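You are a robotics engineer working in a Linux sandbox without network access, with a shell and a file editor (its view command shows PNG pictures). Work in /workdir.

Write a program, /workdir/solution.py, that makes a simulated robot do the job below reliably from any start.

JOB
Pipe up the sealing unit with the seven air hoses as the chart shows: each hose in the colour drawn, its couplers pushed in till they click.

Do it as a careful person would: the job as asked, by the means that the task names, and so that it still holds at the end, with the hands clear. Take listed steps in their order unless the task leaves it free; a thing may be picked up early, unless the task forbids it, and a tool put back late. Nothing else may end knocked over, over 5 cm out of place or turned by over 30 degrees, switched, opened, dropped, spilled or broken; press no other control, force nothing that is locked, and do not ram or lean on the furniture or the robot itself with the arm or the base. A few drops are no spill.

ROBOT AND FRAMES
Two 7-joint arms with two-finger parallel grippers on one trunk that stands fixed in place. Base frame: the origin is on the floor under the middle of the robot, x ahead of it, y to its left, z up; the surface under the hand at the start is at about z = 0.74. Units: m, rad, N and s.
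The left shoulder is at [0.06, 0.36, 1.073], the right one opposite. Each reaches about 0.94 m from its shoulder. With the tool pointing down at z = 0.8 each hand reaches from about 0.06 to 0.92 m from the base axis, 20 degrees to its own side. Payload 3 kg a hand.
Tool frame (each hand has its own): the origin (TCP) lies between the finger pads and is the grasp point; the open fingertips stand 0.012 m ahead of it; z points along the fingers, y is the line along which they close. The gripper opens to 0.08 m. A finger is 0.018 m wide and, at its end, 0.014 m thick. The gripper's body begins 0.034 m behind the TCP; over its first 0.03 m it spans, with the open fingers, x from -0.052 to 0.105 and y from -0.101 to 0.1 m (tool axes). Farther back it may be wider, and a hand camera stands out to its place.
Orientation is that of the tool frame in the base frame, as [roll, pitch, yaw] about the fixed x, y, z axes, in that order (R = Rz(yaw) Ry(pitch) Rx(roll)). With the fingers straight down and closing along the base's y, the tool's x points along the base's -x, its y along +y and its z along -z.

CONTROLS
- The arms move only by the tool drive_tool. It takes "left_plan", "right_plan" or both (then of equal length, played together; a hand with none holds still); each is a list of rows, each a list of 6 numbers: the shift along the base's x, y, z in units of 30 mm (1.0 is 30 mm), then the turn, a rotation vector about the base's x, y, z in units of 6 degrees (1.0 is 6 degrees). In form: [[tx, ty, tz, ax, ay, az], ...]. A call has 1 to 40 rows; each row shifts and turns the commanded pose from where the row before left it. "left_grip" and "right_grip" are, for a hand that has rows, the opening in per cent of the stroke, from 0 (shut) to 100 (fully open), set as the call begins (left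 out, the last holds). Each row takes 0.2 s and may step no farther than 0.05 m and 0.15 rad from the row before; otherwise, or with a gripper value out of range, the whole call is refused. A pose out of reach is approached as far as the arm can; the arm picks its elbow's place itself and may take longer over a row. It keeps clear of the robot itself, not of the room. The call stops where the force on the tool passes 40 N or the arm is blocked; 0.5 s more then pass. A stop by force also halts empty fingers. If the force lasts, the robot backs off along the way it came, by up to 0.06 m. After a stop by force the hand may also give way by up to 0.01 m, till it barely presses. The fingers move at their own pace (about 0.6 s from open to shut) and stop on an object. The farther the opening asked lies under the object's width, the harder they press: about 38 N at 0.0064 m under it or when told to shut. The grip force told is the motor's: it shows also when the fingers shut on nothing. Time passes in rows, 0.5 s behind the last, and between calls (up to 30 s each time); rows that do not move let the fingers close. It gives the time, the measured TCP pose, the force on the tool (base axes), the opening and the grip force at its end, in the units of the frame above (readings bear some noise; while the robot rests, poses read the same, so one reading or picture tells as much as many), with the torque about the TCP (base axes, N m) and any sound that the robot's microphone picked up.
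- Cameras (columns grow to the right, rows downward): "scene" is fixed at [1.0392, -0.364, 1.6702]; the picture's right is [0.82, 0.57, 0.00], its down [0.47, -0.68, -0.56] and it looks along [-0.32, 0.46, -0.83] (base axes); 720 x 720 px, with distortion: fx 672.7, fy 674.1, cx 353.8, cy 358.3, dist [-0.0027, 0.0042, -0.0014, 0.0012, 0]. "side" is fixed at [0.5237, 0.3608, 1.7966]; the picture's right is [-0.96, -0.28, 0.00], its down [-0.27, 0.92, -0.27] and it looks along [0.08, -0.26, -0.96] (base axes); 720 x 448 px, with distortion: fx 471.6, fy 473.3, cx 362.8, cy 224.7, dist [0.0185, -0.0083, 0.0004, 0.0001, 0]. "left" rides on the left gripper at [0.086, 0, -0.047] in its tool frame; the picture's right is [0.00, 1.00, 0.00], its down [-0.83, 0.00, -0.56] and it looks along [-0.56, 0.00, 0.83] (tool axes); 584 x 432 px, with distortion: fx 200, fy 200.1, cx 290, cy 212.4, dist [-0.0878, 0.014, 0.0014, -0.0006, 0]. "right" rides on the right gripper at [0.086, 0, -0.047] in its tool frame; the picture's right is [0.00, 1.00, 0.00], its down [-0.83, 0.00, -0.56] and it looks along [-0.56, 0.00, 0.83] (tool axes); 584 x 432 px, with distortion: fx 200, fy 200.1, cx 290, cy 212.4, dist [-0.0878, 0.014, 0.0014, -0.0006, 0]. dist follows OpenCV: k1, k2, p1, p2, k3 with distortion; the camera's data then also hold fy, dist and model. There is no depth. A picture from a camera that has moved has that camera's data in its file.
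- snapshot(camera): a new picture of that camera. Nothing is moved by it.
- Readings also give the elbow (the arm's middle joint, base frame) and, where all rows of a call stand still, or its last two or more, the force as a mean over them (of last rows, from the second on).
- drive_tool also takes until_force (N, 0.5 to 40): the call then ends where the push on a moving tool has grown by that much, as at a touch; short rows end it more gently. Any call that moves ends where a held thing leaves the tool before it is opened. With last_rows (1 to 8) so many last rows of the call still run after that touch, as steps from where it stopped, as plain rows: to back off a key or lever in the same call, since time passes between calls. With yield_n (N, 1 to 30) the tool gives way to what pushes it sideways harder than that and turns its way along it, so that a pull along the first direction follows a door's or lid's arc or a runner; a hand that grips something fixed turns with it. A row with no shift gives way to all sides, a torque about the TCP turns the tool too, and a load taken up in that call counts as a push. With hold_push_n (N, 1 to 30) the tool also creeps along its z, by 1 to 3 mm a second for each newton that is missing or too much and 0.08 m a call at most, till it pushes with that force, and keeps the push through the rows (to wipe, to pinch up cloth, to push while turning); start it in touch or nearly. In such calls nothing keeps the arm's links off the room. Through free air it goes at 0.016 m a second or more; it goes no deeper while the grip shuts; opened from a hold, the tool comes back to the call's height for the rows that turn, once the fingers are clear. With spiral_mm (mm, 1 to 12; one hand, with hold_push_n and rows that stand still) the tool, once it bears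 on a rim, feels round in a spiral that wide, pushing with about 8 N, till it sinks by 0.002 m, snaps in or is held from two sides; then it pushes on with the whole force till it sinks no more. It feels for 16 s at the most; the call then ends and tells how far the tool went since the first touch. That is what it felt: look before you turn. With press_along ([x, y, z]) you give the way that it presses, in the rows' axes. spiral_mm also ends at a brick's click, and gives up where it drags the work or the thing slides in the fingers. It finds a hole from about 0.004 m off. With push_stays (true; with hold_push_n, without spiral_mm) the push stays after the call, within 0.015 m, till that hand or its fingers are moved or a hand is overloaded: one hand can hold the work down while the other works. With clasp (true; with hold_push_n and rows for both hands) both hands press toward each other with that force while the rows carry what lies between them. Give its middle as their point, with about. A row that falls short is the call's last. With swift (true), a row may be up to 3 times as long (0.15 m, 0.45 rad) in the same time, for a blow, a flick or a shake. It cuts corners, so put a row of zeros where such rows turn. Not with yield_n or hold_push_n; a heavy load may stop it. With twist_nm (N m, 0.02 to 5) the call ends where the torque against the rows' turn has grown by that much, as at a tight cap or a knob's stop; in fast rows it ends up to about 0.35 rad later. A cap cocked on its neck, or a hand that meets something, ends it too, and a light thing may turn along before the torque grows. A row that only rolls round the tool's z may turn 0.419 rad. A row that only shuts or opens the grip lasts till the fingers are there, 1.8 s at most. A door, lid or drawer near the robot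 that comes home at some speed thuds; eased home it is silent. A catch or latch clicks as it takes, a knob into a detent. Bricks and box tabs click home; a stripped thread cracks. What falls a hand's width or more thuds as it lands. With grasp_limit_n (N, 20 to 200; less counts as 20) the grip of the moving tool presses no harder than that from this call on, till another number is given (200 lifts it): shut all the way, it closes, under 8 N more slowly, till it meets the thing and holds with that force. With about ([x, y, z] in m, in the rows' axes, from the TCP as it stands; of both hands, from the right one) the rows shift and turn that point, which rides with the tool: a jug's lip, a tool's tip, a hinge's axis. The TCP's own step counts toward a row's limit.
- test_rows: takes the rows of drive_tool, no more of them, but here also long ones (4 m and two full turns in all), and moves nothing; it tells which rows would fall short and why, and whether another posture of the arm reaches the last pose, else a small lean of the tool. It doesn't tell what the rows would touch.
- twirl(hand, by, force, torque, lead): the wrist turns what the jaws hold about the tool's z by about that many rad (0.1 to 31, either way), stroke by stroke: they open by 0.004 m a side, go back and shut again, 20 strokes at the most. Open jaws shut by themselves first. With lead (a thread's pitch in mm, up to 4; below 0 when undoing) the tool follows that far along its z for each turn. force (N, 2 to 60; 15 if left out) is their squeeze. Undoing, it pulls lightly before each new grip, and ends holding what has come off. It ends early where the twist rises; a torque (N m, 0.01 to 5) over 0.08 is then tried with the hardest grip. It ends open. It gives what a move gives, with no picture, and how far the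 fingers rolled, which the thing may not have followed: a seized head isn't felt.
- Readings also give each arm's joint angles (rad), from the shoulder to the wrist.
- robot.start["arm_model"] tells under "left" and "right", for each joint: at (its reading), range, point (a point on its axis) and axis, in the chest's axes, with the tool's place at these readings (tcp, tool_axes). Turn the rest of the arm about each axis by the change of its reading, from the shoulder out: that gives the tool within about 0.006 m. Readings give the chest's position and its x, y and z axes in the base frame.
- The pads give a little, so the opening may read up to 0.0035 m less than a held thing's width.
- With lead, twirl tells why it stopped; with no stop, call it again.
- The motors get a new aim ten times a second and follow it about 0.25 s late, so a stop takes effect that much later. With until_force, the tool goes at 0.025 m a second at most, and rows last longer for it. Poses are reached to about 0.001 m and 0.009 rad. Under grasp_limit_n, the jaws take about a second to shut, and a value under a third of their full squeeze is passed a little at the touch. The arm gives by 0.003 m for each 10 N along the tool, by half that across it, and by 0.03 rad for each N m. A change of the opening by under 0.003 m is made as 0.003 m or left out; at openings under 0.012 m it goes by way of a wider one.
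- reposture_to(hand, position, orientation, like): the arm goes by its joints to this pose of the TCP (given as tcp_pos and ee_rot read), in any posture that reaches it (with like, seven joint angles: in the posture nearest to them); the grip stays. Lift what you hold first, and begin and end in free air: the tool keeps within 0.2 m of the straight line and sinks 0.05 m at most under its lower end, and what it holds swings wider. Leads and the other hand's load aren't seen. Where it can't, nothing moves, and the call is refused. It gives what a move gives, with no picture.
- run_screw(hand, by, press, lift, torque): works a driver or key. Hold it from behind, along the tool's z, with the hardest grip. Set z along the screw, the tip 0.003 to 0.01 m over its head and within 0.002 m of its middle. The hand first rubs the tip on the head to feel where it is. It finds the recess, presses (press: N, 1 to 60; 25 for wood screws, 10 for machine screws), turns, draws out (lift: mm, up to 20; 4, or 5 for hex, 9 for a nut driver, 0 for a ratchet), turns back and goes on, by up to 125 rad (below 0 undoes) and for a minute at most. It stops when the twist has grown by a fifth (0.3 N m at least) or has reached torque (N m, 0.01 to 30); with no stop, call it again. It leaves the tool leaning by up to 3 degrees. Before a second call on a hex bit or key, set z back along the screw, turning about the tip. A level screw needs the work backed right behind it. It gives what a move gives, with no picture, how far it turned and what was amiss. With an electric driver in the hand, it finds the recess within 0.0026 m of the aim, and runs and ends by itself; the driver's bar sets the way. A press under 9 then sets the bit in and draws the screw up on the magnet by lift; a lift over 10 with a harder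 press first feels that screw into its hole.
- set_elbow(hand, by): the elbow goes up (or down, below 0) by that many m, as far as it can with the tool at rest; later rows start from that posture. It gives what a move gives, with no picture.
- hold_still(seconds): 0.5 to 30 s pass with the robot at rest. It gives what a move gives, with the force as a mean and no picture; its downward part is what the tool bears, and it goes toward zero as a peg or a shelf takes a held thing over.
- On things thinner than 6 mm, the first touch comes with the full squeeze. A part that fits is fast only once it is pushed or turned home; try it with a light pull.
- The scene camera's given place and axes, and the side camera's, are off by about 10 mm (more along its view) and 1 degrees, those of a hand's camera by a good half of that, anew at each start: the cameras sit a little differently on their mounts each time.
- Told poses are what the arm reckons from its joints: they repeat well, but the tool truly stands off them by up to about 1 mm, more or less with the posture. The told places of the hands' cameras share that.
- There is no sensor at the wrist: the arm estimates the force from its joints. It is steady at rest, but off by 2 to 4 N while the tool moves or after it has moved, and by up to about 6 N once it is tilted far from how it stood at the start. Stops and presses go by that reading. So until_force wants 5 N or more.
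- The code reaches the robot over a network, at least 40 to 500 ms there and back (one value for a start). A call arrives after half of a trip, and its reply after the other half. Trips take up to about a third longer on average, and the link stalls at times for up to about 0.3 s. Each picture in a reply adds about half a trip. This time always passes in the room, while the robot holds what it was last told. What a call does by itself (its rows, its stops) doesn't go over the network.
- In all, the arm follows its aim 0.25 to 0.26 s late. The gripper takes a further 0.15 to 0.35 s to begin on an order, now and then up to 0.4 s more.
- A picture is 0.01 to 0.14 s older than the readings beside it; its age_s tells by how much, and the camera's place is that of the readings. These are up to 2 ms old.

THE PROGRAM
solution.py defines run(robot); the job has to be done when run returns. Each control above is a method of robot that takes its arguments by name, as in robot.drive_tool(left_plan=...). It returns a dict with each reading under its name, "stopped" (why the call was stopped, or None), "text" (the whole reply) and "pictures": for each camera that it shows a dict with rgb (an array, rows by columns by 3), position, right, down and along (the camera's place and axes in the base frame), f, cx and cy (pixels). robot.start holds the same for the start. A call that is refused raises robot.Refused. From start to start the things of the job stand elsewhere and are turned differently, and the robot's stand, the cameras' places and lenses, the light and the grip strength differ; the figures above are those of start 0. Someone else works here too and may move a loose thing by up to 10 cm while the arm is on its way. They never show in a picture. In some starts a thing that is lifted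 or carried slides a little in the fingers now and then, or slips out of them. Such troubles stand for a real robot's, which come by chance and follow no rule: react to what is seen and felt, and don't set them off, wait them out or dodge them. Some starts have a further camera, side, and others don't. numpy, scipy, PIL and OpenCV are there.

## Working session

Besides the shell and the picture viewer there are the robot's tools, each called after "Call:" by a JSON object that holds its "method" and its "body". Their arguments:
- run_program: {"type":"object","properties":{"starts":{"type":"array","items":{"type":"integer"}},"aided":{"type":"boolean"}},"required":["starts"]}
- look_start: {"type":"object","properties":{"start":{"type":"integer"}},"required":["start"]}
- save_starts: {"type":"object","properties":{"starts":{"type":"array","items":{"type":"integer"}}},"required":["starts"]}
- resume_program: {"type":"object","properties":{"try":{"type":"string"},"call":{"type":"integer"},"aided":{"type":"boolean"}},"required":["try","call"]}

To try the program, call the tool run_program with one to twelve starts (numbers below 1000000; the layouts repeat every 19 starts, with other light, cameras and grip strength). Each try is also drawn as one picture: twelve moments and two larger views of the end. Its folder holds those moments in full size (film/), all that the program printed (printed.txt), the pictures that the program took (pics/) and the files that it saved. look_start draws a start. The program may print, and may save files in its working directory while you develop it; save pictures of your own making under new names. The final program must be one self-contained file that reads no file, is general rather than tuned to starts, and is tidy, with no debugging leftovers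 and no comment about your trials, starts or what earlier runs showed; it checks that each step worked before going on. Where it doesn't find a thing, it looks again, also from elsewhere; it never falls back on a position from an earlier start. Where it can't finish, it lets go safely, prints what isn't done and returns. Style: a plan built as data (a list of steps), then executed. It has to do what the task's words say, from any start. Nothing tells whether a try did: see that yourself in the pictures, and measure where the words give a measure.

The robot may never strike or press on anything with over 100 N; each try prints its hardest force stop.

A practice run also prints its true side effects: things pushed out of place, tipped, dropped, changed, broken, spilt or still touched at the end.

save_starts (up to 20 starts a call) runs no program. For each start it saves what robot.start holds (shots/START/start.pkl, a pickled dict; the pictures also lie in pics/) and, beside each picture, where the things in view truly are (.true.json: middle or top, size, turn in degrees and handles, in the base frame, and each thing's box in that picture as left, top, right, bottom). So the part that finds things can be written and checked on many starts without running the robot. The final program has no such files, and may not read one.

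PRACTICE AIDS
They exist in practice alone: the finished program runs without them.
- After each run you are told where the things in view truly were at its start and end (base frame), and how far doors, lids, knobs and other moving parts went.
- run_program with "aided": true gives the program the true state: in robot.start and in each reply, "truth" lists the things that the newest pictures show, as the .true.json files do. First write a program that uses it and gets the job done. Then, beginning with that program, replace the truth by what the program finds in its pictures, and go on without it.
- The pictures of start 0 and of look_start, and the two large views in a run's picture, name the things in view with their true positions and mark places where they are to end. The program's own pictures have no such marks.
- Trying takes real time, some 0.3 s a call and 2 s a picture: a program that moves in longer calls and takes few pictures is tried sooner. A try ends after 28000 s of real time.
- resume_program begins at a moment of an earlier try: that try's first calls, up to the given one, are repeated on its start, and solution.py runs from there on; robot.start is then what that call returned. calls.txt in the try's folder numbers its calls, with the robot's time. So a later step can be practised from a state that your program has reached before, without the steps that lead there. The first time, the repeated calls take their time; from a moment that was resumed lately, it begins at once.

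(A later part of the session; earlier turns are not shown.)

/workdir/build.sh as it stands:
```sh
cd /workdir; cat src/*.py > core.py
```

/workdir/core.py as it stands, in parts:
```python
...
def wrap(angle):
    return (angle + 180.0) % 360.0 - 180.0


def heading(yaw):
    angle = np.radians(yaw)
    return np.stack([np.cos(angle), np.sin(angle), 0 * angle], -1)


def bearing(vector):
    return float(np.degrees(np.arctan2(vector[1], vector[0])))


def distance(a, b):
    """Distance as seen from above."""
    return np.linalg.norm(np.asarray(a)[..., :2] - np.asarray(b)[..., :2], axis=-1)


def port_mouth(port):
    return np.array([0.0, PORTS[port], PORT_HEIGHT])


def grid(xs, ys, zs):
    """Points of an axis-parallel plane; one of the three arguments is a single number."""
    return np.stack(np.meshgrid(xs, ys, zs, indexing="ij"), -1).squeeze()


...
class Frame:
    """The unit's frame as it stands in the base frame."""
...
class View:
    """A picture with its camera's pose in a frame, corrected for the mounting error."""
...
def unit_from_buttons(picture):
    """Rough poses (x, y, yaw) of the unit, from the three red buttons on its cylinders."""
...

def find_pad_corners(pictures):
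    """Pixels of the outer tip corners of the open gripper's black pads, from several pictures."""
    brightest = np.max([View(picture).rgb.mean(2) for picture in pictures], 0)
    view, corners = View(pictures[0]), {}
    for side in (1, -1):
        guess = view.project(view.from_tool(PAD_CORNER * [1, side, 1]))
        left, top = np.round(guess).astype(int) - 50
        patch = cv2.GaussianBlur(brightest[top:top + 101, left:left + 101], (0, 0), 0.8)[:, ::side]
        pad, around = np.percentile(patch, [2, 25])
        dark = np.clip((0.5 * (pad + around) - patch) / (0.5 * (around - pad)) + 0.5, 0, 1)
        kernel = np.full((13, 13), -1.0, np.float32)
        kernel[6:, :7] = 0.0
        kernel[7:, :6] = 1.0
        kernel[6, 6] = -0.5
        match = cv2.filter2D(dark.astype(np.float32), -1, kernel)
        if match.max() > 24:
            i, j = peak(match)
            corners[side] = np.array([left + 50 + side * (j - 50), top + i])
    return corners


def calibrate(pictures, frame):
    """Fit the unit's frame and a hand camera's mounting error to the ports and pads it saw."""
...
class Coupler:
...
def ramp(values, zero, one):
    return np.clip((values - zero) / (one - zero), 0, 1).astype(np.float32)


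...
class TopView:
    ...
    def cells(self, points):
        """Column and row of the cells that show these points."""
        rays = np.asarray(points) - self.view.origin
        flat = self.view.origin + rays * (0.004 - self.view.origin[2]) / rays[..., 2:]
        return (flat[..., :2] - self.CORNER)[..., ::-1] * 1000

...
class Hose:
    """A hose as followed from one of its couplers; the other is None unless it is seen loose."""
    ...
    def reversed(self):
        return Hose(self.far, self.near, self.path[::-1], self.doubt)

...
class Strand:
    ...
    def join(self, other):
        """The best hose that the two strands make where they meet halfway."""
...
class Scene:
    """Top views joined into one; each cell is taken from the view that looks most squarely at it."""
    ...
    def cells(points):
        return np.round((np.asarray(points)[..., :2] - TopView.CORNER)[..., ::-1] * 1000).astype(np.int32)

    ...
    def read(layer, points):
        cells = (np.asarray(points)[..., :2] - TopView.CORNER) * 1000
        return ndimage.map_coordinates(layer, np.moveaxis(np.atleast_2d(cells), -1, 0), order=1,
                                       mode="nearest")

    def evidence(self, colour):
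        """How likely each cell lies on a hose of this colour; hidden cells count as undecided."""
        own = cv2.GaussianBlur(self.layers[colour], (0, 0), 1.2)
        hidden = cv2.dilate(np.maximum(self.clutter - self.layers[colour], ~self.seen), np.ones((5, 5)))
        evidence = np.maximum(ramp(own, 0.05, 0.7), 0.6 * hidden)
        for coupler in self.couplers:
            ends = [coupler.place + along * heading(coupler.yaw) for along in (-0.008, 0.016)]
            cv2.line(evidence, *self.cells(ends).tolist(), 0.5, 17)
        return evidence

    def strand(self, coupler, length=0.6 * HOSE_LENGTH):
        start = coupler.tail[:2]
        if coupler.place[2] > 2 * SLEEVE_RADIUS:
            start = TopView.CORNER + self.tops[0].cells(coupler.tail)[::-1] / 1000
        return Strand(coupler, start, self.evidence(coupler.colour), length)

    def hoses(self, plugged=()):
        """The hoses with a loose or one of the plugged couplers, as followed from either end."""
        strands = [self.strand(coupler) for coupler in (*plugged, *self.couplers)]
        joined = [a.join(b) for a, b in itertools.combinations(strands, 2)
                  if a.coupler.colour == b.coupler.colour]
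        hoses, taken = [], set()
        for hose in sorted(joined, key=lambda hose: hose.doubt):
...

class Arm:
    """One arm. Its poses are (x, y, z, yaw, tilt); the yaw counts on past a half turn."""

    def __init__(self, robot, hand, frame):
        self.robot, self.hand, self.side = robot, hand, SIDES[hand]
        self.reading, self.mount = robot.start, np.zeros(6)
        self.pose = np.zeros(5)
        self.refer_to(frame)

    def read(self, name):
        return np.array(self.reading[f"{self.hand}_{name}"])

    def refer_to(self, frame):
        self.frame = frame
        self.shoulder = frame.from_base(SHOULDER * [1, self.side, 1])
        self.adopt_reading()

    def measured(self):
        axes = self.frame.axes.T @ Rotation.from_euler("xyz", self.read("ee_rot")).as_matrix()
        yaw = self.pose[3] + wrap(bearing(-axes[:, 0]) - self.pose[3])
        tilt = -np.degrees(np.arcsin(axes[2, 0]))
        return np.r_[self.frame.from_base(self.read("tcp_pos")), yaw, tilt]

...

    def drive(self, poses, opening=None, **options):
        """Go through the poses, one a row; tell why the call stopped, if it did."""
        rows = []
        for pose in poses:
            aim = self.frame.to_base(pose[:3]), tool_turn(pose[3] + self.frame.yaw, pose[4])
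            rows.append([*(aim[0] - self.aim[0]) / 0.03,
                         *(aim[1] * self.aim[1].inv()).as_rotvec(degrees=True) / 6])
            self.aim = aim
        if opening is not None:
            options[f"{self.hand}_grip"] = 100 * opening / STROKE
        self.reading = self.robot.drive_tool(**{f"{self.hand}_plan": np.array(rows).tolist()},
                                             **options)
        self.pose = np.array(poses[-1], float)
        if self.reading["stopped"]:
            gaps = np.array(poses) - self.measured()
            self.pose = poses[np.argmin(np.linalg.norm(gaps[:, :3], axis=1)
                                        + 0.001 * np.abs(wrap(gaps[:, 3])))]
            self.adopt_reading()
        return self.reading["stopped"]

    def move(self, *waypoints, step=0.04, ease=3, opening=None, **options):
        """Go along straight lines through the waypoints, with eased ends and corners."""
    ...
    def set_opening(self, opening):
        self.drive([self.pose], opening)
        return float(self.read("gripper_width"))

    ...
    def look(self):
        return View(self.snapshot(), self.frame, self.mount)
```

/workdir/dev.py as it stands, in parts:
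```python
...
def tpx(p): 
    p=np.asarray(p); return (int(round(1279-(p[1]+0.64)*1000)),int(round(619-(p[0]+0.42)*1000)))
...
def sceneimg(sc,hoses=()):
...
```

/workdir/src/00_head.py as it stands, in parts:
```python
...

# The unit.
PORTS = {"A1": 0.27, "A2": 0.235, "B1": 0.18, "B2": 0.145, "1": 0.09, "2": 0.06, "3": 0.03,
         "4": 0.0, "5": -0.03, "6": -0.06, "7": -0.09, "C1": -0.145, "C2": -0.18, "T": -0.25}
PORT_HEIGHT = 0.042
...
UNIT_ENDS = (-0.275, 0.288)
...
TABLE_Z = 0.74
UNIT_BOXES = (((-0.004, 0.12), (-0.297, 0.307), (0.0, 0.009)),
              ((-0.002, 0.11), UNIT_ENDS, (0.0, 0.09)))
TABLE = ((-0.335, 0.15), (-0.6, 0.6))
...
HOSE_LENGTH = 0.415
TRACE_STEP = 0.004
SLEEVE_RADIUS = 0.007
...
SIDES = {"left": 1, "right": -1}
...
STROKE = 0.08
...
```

```bash
cd /workdir && python3 - <<'E'
s=open('src/00_head.py').read()
s=s.replace('''# The unit.
''','''# The piping chart.
CHART = (("1", "B2", "black"), ("2", "B1", "blue"), ("3", "A2", "black"), ("4", "A1", "blue"),
         ("5", "T", "yellow"), ("6", "C2", "black"), ("7", "C1", "blue"))

# The unit.
''')
s+='''ARM_STRETCH, WRIST_BACK, WRIST_OFFSET = 0.708, 0.207, 0.088
# The low parts of a hand that grasps at the table: from and to ahead of the TCP, half width.
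HAND_PARTS = {"body": (-0.04, 0.028, 0.104), "camera": (-0.12, 0.0, 0.025), "box": (0.0, 0.047, 0.03)}

# Handling.
LEAN = 10.0
GRASP_HEIGHT = 0.0138
TRAVEL_HEIGHT = 0.125
HANG_HEIGHT = 0.48
'''
open('src/00_head.py','w').write(s)

s=open('src/40_scene.py').read()
s=s.replace('''        for coupler in self.couplers:
            ends = [coupler.place + along * heading(coupler.yaw) for along in (-0.008, 0.016)]
            cv2.line(evidence, *self.cells(ends).tolist(), 0.5, 17)
        return evidence
''','''        for coupler in self.couplers:
            self.paint(evidence, coupler, 0.5, 17)
        return evidence

    def paint(self, layer, coupler, value, width):
        ends = [coupler.place + along * heading(coupler.yaw) for along in (-0.008, 0.016)]
        cv2.line(layer, *self.cells(ends).tolist(), value, width)

    def obstacles(self, hose):
        """What lies on the table besides this hose and its near coupler; couplers count most."""
        layer = ramp(self.clutter, 0.3, 0.7)
        cv2.polylines(layer, [self.cells(hose.path)], False, 0, 8)
        for coupler in self.couplers:
            self.paint(layer, coupler, 3, 13)
        self.paint(layer, hose.near, 0, 19)
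        return np.where(self.seen, layer, np.float32(0.08))
''')
open('src/40_scene.py','w').write(s)

s=open('src/50_arm.py').read()
s=s.replace('''        self.pose = np.zeros(5)
''','''        self.wrist_range = np.degrees(robot.start["arm_model"][hand]["range"][-1]) + [4, -4]
        self.pose = np.zeros(5)
''')
s=s.replace('''    def drive(self''','''    def wrist_yaw(self, place, yaw):
        """The count of this yaw that lies nearest to the middle of the wrist's range."""
        middle = bearing(place[:2] - self.shoulder[:2]) + self.wrist_range.mean()
        return middle + wrap(yaw - middle)

    def reaches(self, *poses):
        x, y, z, yaw, tilt = np.array(poses, float).T
        lean = np.radians(tilt)[:, None]
        along = heading(yaw) * np.sin(lean) - [0, 0, 1] * np.cos(lean)
        wrist = np.c_[x, y, z] - WRIST_BACK * along - self.shoulder
        axial = (wrist * along).sum(1)
        stretch = np.hypot(axial, np.sqrt((wrist ** 2).sum(1) - axial ** 2) - WRIST_OFFSET)
        roll = yaw - np.degrees(np.arctan2(wrist[:, 1], wrist[:, 0]))
        return bool(np.all((stretch < ARM_STRETCH) & (stretch > 0.21) & (self.side * y > -0.25)
                           & (roll > self.wrist_range[0]) & (roll < self.wrist_range[1])))

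    def serves(self, port):
        return self.reaches(before_port(port, 0.008))

    def drive(self''')
s=s.replace('''class Arm:''','''def before_port(port, gap, lift=0.0):
    """The pose in which a held coupler lines up with a port, the TCP that far from its mouth."""
    return np.array([-gap, PORTS[port], PORT_HEIGHT + GRASP_HEIGHT - SLEEVE_RADIUS + lift, 0, LEAN])


class Arm:''')
open('src/50_arm.py','w').write(s)
E
cat > src/60_choose.py <<'E'


# ---------------------------------------------------------------- choosing holds and ways

@dataclass(eq=False)
class Hold:
    """A way to take a hose: by its near coupler, or pinched at a point of its path."""
    arm: Arm
    hose: Hose
    pose: np.ndarray
    opening: float
    cost: float
    point: int | None = None


def cheapest(options):
    """The (cost, ...) tuple with the least cost, or None."""
    return min(options, key=lambda option: option[0], default=None)


def rectangle(place, yaw, back, front, half_width, spacing):
    ahead = np.linspace(back, front, round((front - back) / spacing) + 1)
    aside = np.linspace(-half_width, half_width, round(2 * half_width / spacing) + 1)
    return place[:3] + grid(ahead, aside, 0.0).reshape(-1, 3)[:, :2] @ heading(np.array([yaw, yaw + 90]))


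def hand_fits(place, yaw, plugged):
    """Whether a hand can reach the table here without meeting the unit or a plugged coupler."""
    for name, part in HAND_PARTS.items():
        x, y, _ = rectangle(place, yaw, *part, 0.008).T
        if np.any((x > -0.004) & (y > UNIT_ENDS[0] - 0.006) & (y < UNIT_ENDS[1] + 0.006)):
            return False
        if name != "box" and any(np.any((x > -0.03) & (np.abs(y - PORTS[p]) < 0.009)) for p in plugged):
            return False
    x, y, _ = rectangle(place, yaw, -0.012, 0.012, 0.028, 0.008).T
    (front, _), (right, left), _ = UNIT_BOXES[0]
    return not np.any((x > front - 0.004) & (y > right) & (y < left))


def on_table(points, margin):
    x, y = np.atleast_2d(points)[:, :2].T
    return bool(np.all((x > TABLE[0][0] + margin) & (x < -margin) & (np.abs(y) < TABLE[1][1] - 0.06 - margin)))


class Choices:
    """The ways to handle one hose of a scene, each with a cost that stands for its risk."""

    def __init__(self, scene, hose, arms, plugged):
        self.scene, self.hose, self.arms, self.plugged = scene, hose, arms, plugged
        self.obstacles = scene.obstacles(hose)
        self.crowding = self.obstacles.copy()
        if hose.far:
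            scene.paint(self.crowding, hose.far, 0, 19)
        self.crowding = 15 * cv2.blur(cv2.blur(self.crowding, (55, 55)), (55, 55))

    def burden(self):
        """The cost of drawing the hose out from under others."""
        over = Scene.read(self.scene.clutter - self.scene.layers[self.hose.near.colour], self.hose.path)
        beside = Scene.read(cv2.dilate(np.minimum(self.obstacles, 1), np.ones((13, 13))), self.hose.path)
        weights = np.where(np.arange(len(over)) * TRACE_STEP < 0.06, 2.5, 1.0)
        return min(float(weights @ (0.25 * ramp(over, 0.3, 0.7) + 0.015 * beside)), 2.0)

    def hold_at(self, arm, place, yaw, opening, cost, point=None):
        pose = np.array([*place[:2], GRASP_HEIGHT, arm.wrist_yaw(place, yaw), LEAN])
        if not arm.reaches(pose) or not hand_fits(pose, yaw, self.plugged):
            return []
        under = Scene.read(self.obstacles, rectangle(pose, yaw, -0.01, 0.013, opening / 2 + 0.016, 0.0015))
        camera = Scene.read(self.obstacles, rectangle(pose, yaw, -0.11, -0.08, 0.018, 0.004))
        return [Hold(arm, self.hose, pose, opening, cost + 25 * under.mean() + 0.3 * camera.mean(), point)]

    def grasp(self, arm):
        coupler = self.hose.near
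        return min((hold for skew in (0, 8, -8, 16, -16, 24, -24) for hold in self.hold_at(
            arm, coupler.place, coupler.yaw + skew, 0.022 + 0.00022 * abs(skew), (skew / 26) ** 2)),
            key=lambda hold: hold.cost, default=None)

    def pinch(self, arm, favoured, shunned):
        """The best pinch, by preference at the favoured length of hose from the coupler."""
        path, holds = self.hose.path, []
        visible = Scene.read(cv2.dilate(self.scene.layers[self.hose.near.colour], np.ones((3, 3))), path)
        for point in range(5, min(len(path) - 3, round(0.58 * HOSE_LENGTH / TRACE_STEP))):
            nearby = path[point - 3:point + 4] - path[point]
            if visible[point - 2:point + 3].min() < 0.4:
                continue
            cost = 6 * abs(point * TRACE_STEP - favoured) + sum(distance(path[point], s) < 0.02 for s in shunned)
            for flip, skew in itertools.product((0, 180), (0, 15, -15, 30, -30)):
                yaw = bearing(nearby[-1] - nearby[0]) + flip + skew
                opening = 0.011 + 2 * np.abs(nearby @ heading(yaw + 90)).max()
                holds += self.hold_at(arm, path[point], yaw, max(opening, 0.014), cost + (skew / 40) ** 2, point)
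        return min(holds, key=lambda hold: hold.cost + abs(hold.pose[3]) / 600, default=None)

    def takers(self, place, yaw, ports):
        """The arms that could take a coupler that lies about so, and plug it into one of the ports."""
        return [arm for arm in self.arms if any(arm.serves(port) for port in ports) and arm.reaches(
            [place[0] + 0.02, place[1] - 0.03 * arm.side, GRASP_HEIGHT, arm.wrist_yaw(place, yaw), LEAN])]

    def laying(self, hold, port, mate):
        """Cost and way of taking the hose to a port, hanging, so that its far end comes to lie free."""
        root, options = np.array([-0.03, PORTS[port], 0.0]), []
        lifted = np.r_[np.clip(hold.pose[0], -0.17, -0.12), hold.pose[1], HANG_HEIGHT, hold.pose[3:]]
        for side, x, aside in itertools.product((1, -1), (-0.16, -0.19, -0.22, -0.25), np.arange(0.19, 0.39, 0.03)):
            tip = np.array([x, PORTS[port] + side * aside, 0.0])
            span = distance(tip, root) / 0.42
            if span > 0.97 or not on_table(tip, 0.04):
                continue
            knee = root + 0.21 * heading(bearing(tip - root) + side * np.degrees(np.arccos(span)))
            back = (knee - tip) / distance(knee, tip)
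            way = [[*(place + [0.045, 0, 0])[:2], z, 0, LEAN] for place, z in (
                (tip, HANG_HEIGHT), (tip + 0.02 * back, 0.445), (tip + 0.12 * back, 0.39), (knee, 0.3))]
            landing = tip + 0.035 * back
            takers = self.takers(landing, bearing(-back), [mate])
            if hold.arm.reaches(*way):
                cost = (Scene.read(self.crowding, landing)[0] + 3 * abs(x + 0.21)
                        + 1.5 * (side * (PORTS[mate] - PORTS[port]) < 0) + 0.3 * (side != self.hose.bend)
                        + 2.0 * (not takers) + 0.2 * (hold.arm not in takers))
                while not hold.arm.reaches(lifted):
                    lifted += 0.1 * (way[0] - lifted)
                options.append((cost, [lifted, way[0]], way[1:]))
        return cheapest(options)

    def shifting(self, hold, ports, anchor=None):
        """Cost and way of moving the held hose so that its coupler comes to lie free."""
        coupler, options = self.hose.near, []
        reach = 0.0 if hold.point is None else hold.point * TRACE_STEP + 0.04
        moved = np.r_[[hold.pose[:3]], self.hose.path[:2 * (hold.point or 0) + 8:4]] - coupler.place
        for turn, x, y in itertools.product(range(-150, 151, 30), (-0.14, -0.17, -0.2, -0.23, -0.26),
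                                            np.arange(-0.45, 0.46, 0.03)):
            place, yaw = np.array([x, y, 0.0]), coupler.yaw + turn
            points = place + moved[:, :2] @ heading(np.array([turn, turn + 90]))
            if not on_table(points, 0.04) or distance(place, coupler.place) < 0.04:
                continue
            way = [[*(place + (points[0] - place) * np.cos(angle))[:2], GRASP_HEIGHT + 0.012 + reach * np.sin(angle),
                    hold.pose[3] + turn, LEAN] for angle in np.radians([90, 60, 30, 0])]
            way[0][2] += 0.04
            if anchor and np.linalg.norm(np.array(way)[:, :3] - port_mouth(anchor), axis=1).max() > HOSE_LENGTH - reach:
                continue
            cost = 1.5 * Scene.read(self.crowding, place)[0] + 1.5 * distance(place, coupler.place) + abs(turn) / 400
            options.append((cost + 3 * abs(x + 0.19), way, place, yaw))
        for cost, way, place, yaw in sorted(options, key=lambda option: option[0]):
            if (hold.arm.reaches(*way) and self.takers(place, yaw, ports)
                    and hand_fits(np.array(way[-1]), way[-1][3], self.plugged)
                    and hand_fits(place + [0.02, 0, 0], yaw, self.plugged)):
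                return cost, way
        return None
E
cat > src/70_job.py <<'E'


# ---------------------------------------------------------------- doing the job

class Setback(Exception):
    """A step went otherwise than meant and has to be tried again."""


@dataclass(eq=False)
class Step:
    """One line of the chart: a hose of this colour between two ports."""
    ports: tuple
    colour: str
    tries: int = 0

    def __str__(self):
        return f"{self.colour} hose {' to '.join(self.ports)}"


class Fitter:
    def __init__(self, robot):
        self.robot, self.arms = robot, []
        self.plugged, self.shunned, self.earlier = {}, [], []

    # Moving.

    def go(self, arm, *waypoints, **options):
        stopped = arm.move(*waypoints, **options)
        if stopped:
            raise Setback(stopped)

    def travel(self, arm, pose, opening=None):
        """Take an empty hand to a pose, above everything on the table and with the other one parked."""
        for other in self.arms:
            if other is not arm:
                self.park(other)
        self.rise(arm)
        self.go(arm, pose, step=0.048, opening=opening)

    def rise(self, arm):
        if arm.pose[2] < TRAVEL_HEIGHT - 0.012:
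            arm.shift(z=TRAVEL_HEIGHT - arm.pose[2], step=0.03, ease=2)

    def park(self, arm):
        pose = np.array([-0.2, 0.5 * arm.side, 0.27, 0, 0])
        if np.abs(arm.pose - pose)[:3].max() > 0.02:
            self.rise(arm)
            arm.move(pose, step=0.048)

    def let_go(self, arm):
        arm.set_opening(max(arm.read("gripper_width") + 0.0055, 0.013))
        self.rise(arm)

    # Looking.

    def find_unit(self):
        poses = [pose for picture in self.robot.start["pictures"].values() for pose in unit_from_buttons(picture)]
        x, y, yaw = np.median(poses, 0)
        self.arms = [Arm(self.robot, hand, Frame(x, y, TABLE_Z, yaw)) for hand in SIDES]
        for arm in self.arms:
            pictures = []
            for pose in ([-0.15, 0.24, 0.2, 0, -12], [-0.08, 0.17, 0.16, 0, 0], [-0.05, 0.17, 0.14, 20, 30],
                         [-0.08, 0.2, 0.12, -40, 15]):
                self.travel(arm, np.multiply(pose, [1, arm.side, 1, arm.side, 1]), STROKE)
                pictures.append(arm.snapshot())
            frame, arm.mount, sound = calibrate(pictures, arm.frame)
            arm.refer_to(frame)

    def survey(self, ys, first=None):
        """Look down on the table at these places along it."""
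        first = first or min(self.arms, key=lambda arm: abs(arm.pose[1]))
        views = []
        for y in sorted(ys, key=lambda y: -first.side * y):
            pose = [-0.135, y, 0.22, 0, -12]
            arm = first if first.reaches(pose) else next(arm for arm in self.arms if arm is not first)
            self.travel(arm, pose, STROKE)
            views.append(arm.look())
        return Scene(views)

    def plugged_coupler(self, port):
        return Coupler(self.plugged[port], port_mouth(port) - [0.016, 0, 0], 0.0)

    # Handling.

    def check_hold(self, hold):
        """Look closely at what is to be taken, and correct the hold."""
        arm, hose, pose = hold.arm, hold.hose, hold.pose.copy()
        above = pose + [*0.03 * heading(pose[3])[:2], TRAVEL_HEIGHT - 0.01 - pose[2], 0, 0]
        if not arm.reaches(above):
            above[:2] = pose[:2]
        self.travel(arm, above, hold.opening)
        scene = Scene([arm.look()])
        if hold.point is not None:
            offsets = np.arange(-0.012, 0.0121, 0.0005)
            shifts = np.outer(offsets, heading(pose[3] + 90))
            layer = cv2.GaussianBlur(scene.layers[hose.near.colour], (0, 0), 1.0)
            match = Scene.read(layer, hose.path[hold.point - 2:hold.point + 3] + shifts[:, None]).mean(1)
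            best = np.argmax(match - 15 * np.abs(offsets))
            if match[best] < 0.45:
                raise Setback("the hose is no longer where it was seen")
            return replace(hold, pose=pose + [*shifts[best][:2], -0.0008, 0, 0])
        for coupler in scene.couplers:
            if coupler.colour == hose.near.colour and distance(coupler.place, hose.near.place) < 0.013:
                strand = scene.strand(coupler, 0.06)
                near = Hose(coupler, None, strand.path(len(strand.beams) - 1, 0), 0.0)
                better = Choices(scene, near, self.arms, self.plugged).grasp(arm)
                if better and better.cost < hold.cost + 2:
                    return replace(better, hose=replace(hose, near=coupler))
        raise Setback("the coupler does not lie as it was seen")

    def take(self, hold):
        self.shunned.append(hold.pose[:3])
        hold = self.check_hold(hold)
        arm = hold.arm
        if abs(hold.pose[3] - arm.pose[3]) > 20:
            self.go(arm, np.r_[hold.pose[:2], arm.pose[2], hold.pose[3:]])
        self.go(arm, hold.pose + [0, 0, 0.075, 0, 0], hold.pose + [0, 0, 0.02, 0, 0], step=0.025, ease=2,
                opening=hold.opening)
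        arm.move(hold.pose, step=0.005, ease=1, until_force=16)
        short = arm.measured()[2] - hold.pose[2]
        if short > 0.005:
            raise Setback("something lies under the fingers")
        width = arm.set_opening(0.0)
        low, high = (0.0115, 0.0145) if hold.point is None else (0.0012, 0.0045)
        if not low < width < high:
            arm.set_opening(max(hold.opening, width + 0.005))
            raise Setback(f"the fingers closed to {1000 * width:.1f} mm")
        self.shunned.pop()
        return replace(hold, pose=hold.pose + [0, 0, max(arm.measured()[2] - hold.pose[2], 0), 0, 0])

    def carry(self, arm, *waypoints, **options):
        width = arm.read("gripper_width")
        self.go(arm, *waypoints, **options)
        if arm.read("gripper_width") < 0.5 * width:
            raise Setback("the hose slipped out of the fingers")

    def put_down(self, hold, way):
        arm = hold.arm
        self.carry(arm, arm.pose + [0, 0, max(0.7 * (way[0][2] - arm.pose[2]), 0.05), 0, 0], way[0], ease=5)
        self.carry(arm, *way[1:], step=0.025)
        if hold.point is None:
            arm.shift(z=hold.pose[2] + 0.002 - arm.pose[2], step=0.005, ease=1, until_force=10)
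        self.let_go(arm)

    def push_home(self, hold, port):
        """Push the held coupler into a port; tell whether it clicked."""
        arm, lift = hold.arm, hold.pose[2] - GRASP_HEIGHT
        self.carry(arm, before_port(port, 0.042, lift + 0.004), before_port(port, 0.032, lift), step=0.015, ease=2)
        arm.snapshot()
        arm.drive([arm.pose] * 4, hold_push_n=26, spiral_mm=5, press_along=arm.frame.axes[:, 0].tolist())
        return "snap" in arm.reading["text"]

    def plug(self, choices, hold, port, anchor=None):
        arm = hold.arm
        if self.push_home(hold, port):
            self.plugged[port] = hold.hose.near.colour
            self.let_go(arm)
            print(f"port {port}: clicked")
            return
        self.carry(arm, arm.pose - [0.025, 0, 0, 0, 0], step=0.006, ease=1)
        self.carry(arm, before_port(port, 0.08, 0.05))
        shift = choices.shifting(hold, [port], anchor)
        self.put_down(hold, shift[1] if shift else [hold.pose + [0, 0, z, 0, 0] for z in (0.06, 0.012)])
        raise Setback(f"no click at port {port}")

    # The two halves of a step.

    def distrust(self, hold):
        return sum(distance(hold.pose, place) < 0.015 for place in self.shunned)

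    def shift_options(self, choices, ports, anchor=None):
        options = []
        for arm in self.arms:
            for hold in (choices.grasp(arm), choices.pinch(arm, 0.05 if anchor else HOSE_LENGTH / 2, self.shunned)):
                shift = hold and choices.shifting(hold, ports, anchor)
                if shift:
                    options.append((hold.cost + self.distrust(hold) + shift[0] - 0.5 * arm.side * hold.pose[1],
                                    hold, shift[1]))
        return options

    def plug_first_end(self, steps):
        """Begin whichever of the steps is easiest, or move a hose so that one can be begun."""
        scene = self.survey((0.33, 0.0, -0.33))
        self.earlier, direct, shifts = scene.couplers, [], []
        for hose in scene.hoses():
            fitting = [step for step in steps if step.colour == hose.near.colour]
            if not fitting:
                continue
            choices = Choices(scene, hose, self.arms, self.plugged)
            ends = [hose.near.place, (hose.far or hose.near).place]
            base = choices.burden() - 8 * np.mean(ends, 0)[0] + 3.0 * (hose.far is None)
            crossing = {step: 2.0 * (PORTS[step.ports[1]] * hose.path[:, 1].mean() < -0.02) for step in fitting}
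            holds = [hold for arm in self.arms if (hold := choices.grasp(arm))]
            for step, hold in itertools.product(fitting, holds):
                for port, mate in itertools.permutations(step.ports):
                    laying = hold.arm.serves(port) and choices.laying(hold, port, mate)
                    if laying:
                        cost = (base + crossing[step] + hold.cost + self.distrust(hold) + laying[0]
                                + 3 * abs(PORTS[port] - PORTS[mate]))
                        direct.append((cost, choices, hold, port, *laying[1:]))
            step = min(fitting, key=crossing.get)
            shifts.append((base + crossing[step] + 0.8 * any(hand_fits(c.place, c.yaw, self.plugged)
                                                         for c in (hose.near, hose.far or hose.near)) + 0.5, choices, step))
        best, shift = cheapest(direct), None
        for base, choices, step in sorted(shifts, key=lambda option: option[0]):
            if base < min(option[0] for option in (best, shift, (np.inf,)) if option):
                options = [(base + cost, *rest) for cost, *rest in self.shift_options(choices, step.ports)]
                shift = cheapest(options + ([shift] if shift else []))
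        if shift and (not best or shift[0] < best[0]):
            print(f"moving a {shift[1].hose.near.colour} hose to a free place", shift[0], best and best[0])
            self.put_down(self.take(shift[1]), shift[2])
        elif best:
            _, choices, hold, port, lifting, lowering = best
            print("first", port, hold.arm.hand, best[0], hold.cost, hold.pose, lifting[1])
            hold = self.take(hold)
            self.carry(hold.arm, hold.pose + [0, 0, 0.12, 0, 0], *lifting, step=0.045, ease=6)
            self.carry(hold.arm, *lowering, before_port(port, 0.06, 0.04), step=0.03, ease=4)
            self.landing = np.array(lifting[1][:3])
            self.plug(choices, hold, port)
        else:
            raise Setback("no hose of a wanted colour can be taken")

    def plug_second_end(self, step):
        anchor, port = sorted(step.ports, key=lambda port: port not in self.plugged)
        middle = 0.35 * PORTS[anchor] + 0.65 * self.landing[1]
        scene = self.survey([middle if step.tries % 3 == 0 else PORTS[anchor] + 0.1 * (-1) ** step.tries])
        step.tries += 1
        root = self.plugged_coupler(anchor)
        hose = next(hose for hose in scene.hoses([root]) if hose.near is root)
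        if hose.far is None:
            raise Setback(f"the free end of the hose on port {anchor} is not in sight")
        choices = Choices(scene, replace(hose.reversed(), far=None), self.arms, self.plugged)
        holds = [hold for arm in self.arms if arm.serves(port) and (hold := choices.grasp(arm))]
        best = cheapest([(hold.cost + self.distrust(hold) + 0.5 * abs(hold.arm.pose[1]), hold) for hold in holds])
        if not best or best[0] > 1.5:
            shift = cheapest(self.shift_options(choices, [port], anchor))
            if shift and (not best or shift[0] + 0.5 < best[0]):
                print(f"moving the free end of the {step}", shift[0], best and best[0])
                self.put_down(self.take(shift[1]), shift[2])
                self.landing, step.tries = np.array(shift[2][0][:3]), 0
                return
        if not best:
            raise Setback(f"the free end of the {step} cannot be taken")
        print("second", port, best[1].arm.hand, best[0], best[1].pose, hose.doubt)
        hold = self.take(best[1])
        apex = [-0.19, np.clip(0.5 * (hold.pose[1] + PORTS[port]), PORTS[anchor] - 0.28, PORTS[anchor] + 0.28),
                0.17, 0.3 * hold.pose[3], LEAN]
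        self.carry(hold.arm, hold.pose + [0, 0, 0.07, 0, 0], apex, before_port(port, 0.1, 0.07),
                   before_port(port, 0.06, 0.04), step=0.03)
        self.plug(choices, hold, port, anchor)

    def recover(self):
        for arm in self.arms:
            if arm.read("gripper_width") < 0.015:
                arm.set_opening(0.02)
            self.rise(arm)


def run(robot):
    plan = [Step((one, other), colour) for one, other, colour in CHART]
    fitter = Fitter(robot)
    fitter.find_unit()
    for _ in range(32):
        begun = [step for step in plan if sum(port in fitter.plugged for port in step.ports) == 1]
        waiting = [step for step in plan if not any(port in fitter.plugged for port in step.ports)]
        try:
            if begun:
                fitter.plug_second_end(begun[0])
            elif waiting:
                fitter.plug_first_end(waiting)
            else:
                break
        except Setback as setback:
            print("setback:", setback)
            fitter.recover()
    for arm in fitter.arms:
        fitter.park(arm)
    for step in plan:
        if not all(port in fitter.plugged for port in step.ports):
            print("not done:", step)
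E
cat > devrun.py <<'E'
"""wraps core with logging"""
import sys,os,pickle,time,importlib.util,shutil,builtins,traceback
sys.path.insert(0,'/workdir')
import numpy as np, cv2
cv2.setNumThreads(1)
np.set_printoptions(precision=3,suppress=True,linewidth=200)
import core, dev
def run(robot):
    shutil.copy('/workdir/core.py','core_used.txt')
    out=open('out.txt','w',buffering=1); st={'t':0,'n':0,'k':0}; os.makedirs('dbg',exist_ok=True)
    def P(*a): print(f"[{st['t']:.0f}s c{st['n']}]",*[round(x,2) if isinstance(x,float) else np.array(x) if isinstance(x,list) else x for x in a],file=out)
    core.print=P
    d0=core.Arm.drive
    def drive(a,poses,opening=None,**o):
        r=d0(a,poses,opening,**o); st['t']=a.reading['t']; st['n']+=1
        ex=[l[:150] for l in a.reading['text'].split('\n') if not l.startswith(('t:','left_','right_','chest','left joints','right joints','stops so far'))]
        m=a.measured(); e=m-np.array(poses[-1])
        P('   .',a.hand[0],len(poses),np.array2string(m,precision=4),'err',(e*[1e3,1e3,1e3,1,1]).round(1),'F',a.read('ft_force'),'w',a.read('gripper_width'),a.read('grip_force'),' | '.join(ex)); return r
    core.Arm.drive=drive
    s0=core.Arm.snapshot
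    def snapshot(a):
        p=s0(a); st['n']+=1
        pickle.dump((a.hand,{k:v for k,v in p.items() if k!='rgb'},np.r_[a.frame.origin,a.frame.yaw],a.mount,a.pose,sys._getframe(1).f_code.co_name+'/'+sys._getframe(2).f_code.co_name),open(f"dbg/{st['n']:03d}.pkl",'wb')); return p
    core.Arm.snapshot=snapshot
    h0=core.Scene.hoses
    def hoses(sc,*a,**k):
        H=h0(sc,*a,**k); st['im']=dev.sceneimg(sc,H); st['f']=f"dbg/{st['n']:03d}_scene.jpg"; cv2.imwrite(st['f'],st['im'][120:570,60:1220]); return H
    core.Scene.hoses=hoses
    t0=core.Fitter.take
    def take(f,hold,*a,**k):
        if 'im' in st:
            R=core.rectangle(hold.pose,hold.pose[3],-.01,.012,hold.opening/2+.014,.002)
            cv2.polylines(st['im'],[cv2.convexHull(np.array([dev.tpx(p) for p in R]))],True,(0,255,0),1); cv2.imwrite(st['f'],st['im'][120:570,60:1220])
        return t0(f,hold,*a,**k)
    core.Fitter.take=take
    i0=core.Fitter.__init__
    def init(f,*a): i0(f,*a); st['fit']=f
    core.Fitter.__init__=init
    c=time.process_time()
    try: core.run(robot)
    except Exception: P('CRASH',traceback.format_exc()); print('CRASH')
    f=st['fit']; P('END',len(f.plugged),'cpu',time.process_time()-c); print('plugged',len(f.plugged))
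    if os.path.exists('/workdir/FINALSURVEY'):
        sc=f.survey((.17,-.17)); cv2.imwrite('dbg/end.jpg',dev.sceneimg(sc)[120:570,60:1220])
E
cat > solution.py <<'E'
import sys; sys.path.insert(0,'/workdir')
from devrun import run
E
touch FINALSURVEY; sh build.sh; cat runs/009_start19/calls.txt | head -12 | cut -c1-100; ls runs/009_start19/pics | head -20
cat > t14.py <<'E'
from dev import *
import core,time,cProfile
from core import *
np.set_printoptions(precision=3,suppress=True,linewidth=200)
cal=pickle.load(open('cal.pkl','rb'))
class R: pass
class Stop(Exception): pass
for s in range(19,38,2):
    r=R(); r.start=pickle.load(open(f'shots/{s-19}/start.pkl','rb'))
    f=Fitter(r); f.arms=[Arm(r,h,Frame(*cal[s,h][0])) for h in SIDES]
    sc=Scene([View(cal[s,h][2][0],Frame(*cal[s,h][0]),cal[s,h][1]) for h in SIDES])
    f.survey=lambda ys:sc
    def take(h): print('   ',h.arm.hand,h.pose,h.point,round(h.cost,2)); raise Stop
    f.take=take; t=time.time()
    print(s-19,cal[s,'left'][0][:2],[[p for p in PORTS if a.serves(p)][-1 if a.side>0 else 0] for a in f.arms])
    try: f.plug_first_end([Step((a,b),c) for a,b,c in CHART])
    except Stop: print('   ',round(time.time()-t,1))
E
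python3 t14.py 2>&1 | cut -c1-150
```

```text
1 2.0 s drive_tool
2 2.1 s snapshot
3 3.9 s drive_tool
4 4.0 s snapshot
5 6.0 s drive_tool
6 6.0 s snapshot
7 8.9 s drive_tool
8 8.9 s snapshot
9 15.3 s drive_tool
10 19.2 s drive_tool
11 21.4 s drive_tool
12 21.5 s snapshot
000_left.json
000_left.png
000_right.json
000_right.png
000_scene.json
000_scene.png
000_side.json
000_side.png
002_left.json
002_left.png
004_left.json
004_left.png
007_left.json
007_left.png
009_left.json
009_left.png
015_left.json
015_left.png
019_left.json
019_left.png
0 [0.76 0.  ] ['6', '2']
moving a black hose to a free place 1.0889772329828142 1.8649152520410697
    left [-0.037  0.372  0.014 -7.708 10.   ] 51 0.06
    2.5
2 [0.659 0.   ] ['C2', 'B1']
moving a blue hose to a free place 1.6652868124014855 1.7150362291506005
    right [-0.137 -0.467  0.014 -8.67  10.   ] 52 0.03
    3.4
4 [0.66 0.05] ['C2', 'B2']
moving a black hose to a free place 1.121077544256659 1.2114428134234596
    left [-0.155  0.475  0.014 22.642 10.   ] 51 0.02
    3.3
6 [ 0.71 -0.1 ] ['5', 'A2']
moving a blue hose to a free place 1.6371662785379506 2.0655906280935725
    left [ -0.148   0.264   0.014 -65.91   10.   ] 52 0.01
    3.1
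8 [0.76 0.  ] ['6', '2']
moving a black hose to a free place 1.6083329271485591 1.6518044128091984
    left [-0.015  0.402  0.014 63.084 10.   ] 41 0.26
    3.5
10 [0.76 0.  ] ['6', '2']
first C1 right 1.6871953484676756 0.5628028 [-0.126 -0.185  0.014 95.75  10.   ] [np.float64(-0.175), np.float64(0.10500000000000001), 0.48, 0, 10.0]
    right [-0.126 -0.185  0.014 95.75  10.   ] None 0.56
    3.3
12 [ 0.66 -0.1 ] ['7', 'A2']
moving a black hose to a free place 1.4337857655989943 1.7185275713857244
    left [ -0.047   0.452   0.014 -14.717  10.   ] 52 0.0
    4.7
14 [0.71  0.051] ['C2', '1']
moving a black hose to a free place 1.3442422825620328 2.2543388427297373
    left [  0.002   0.355   0.014 -53.705  10.   ] 55 0.09
    3.6
16 [0.66 0.05] ['C2', 'B2']
moving a black hose to a free place 1.208342059094525 1.9982439604562223
    left [ -0.035   0.369   0.014 -17.78   10.   ] 52 0.0
    3.9
18 [ 0.71 -0.05] ['7', 'B1']
first 1 left 1.7741373128995 0.0 [  -0.135    0.11     0.014 -123.75    10.   ] [np.float64(-0.175), np.float64(0.42999999999999994), 0.48, 0, 10.0]
    left [  -0.135    0.11     0.014 -123.75    10.   ] None 0.0
    3.3
```

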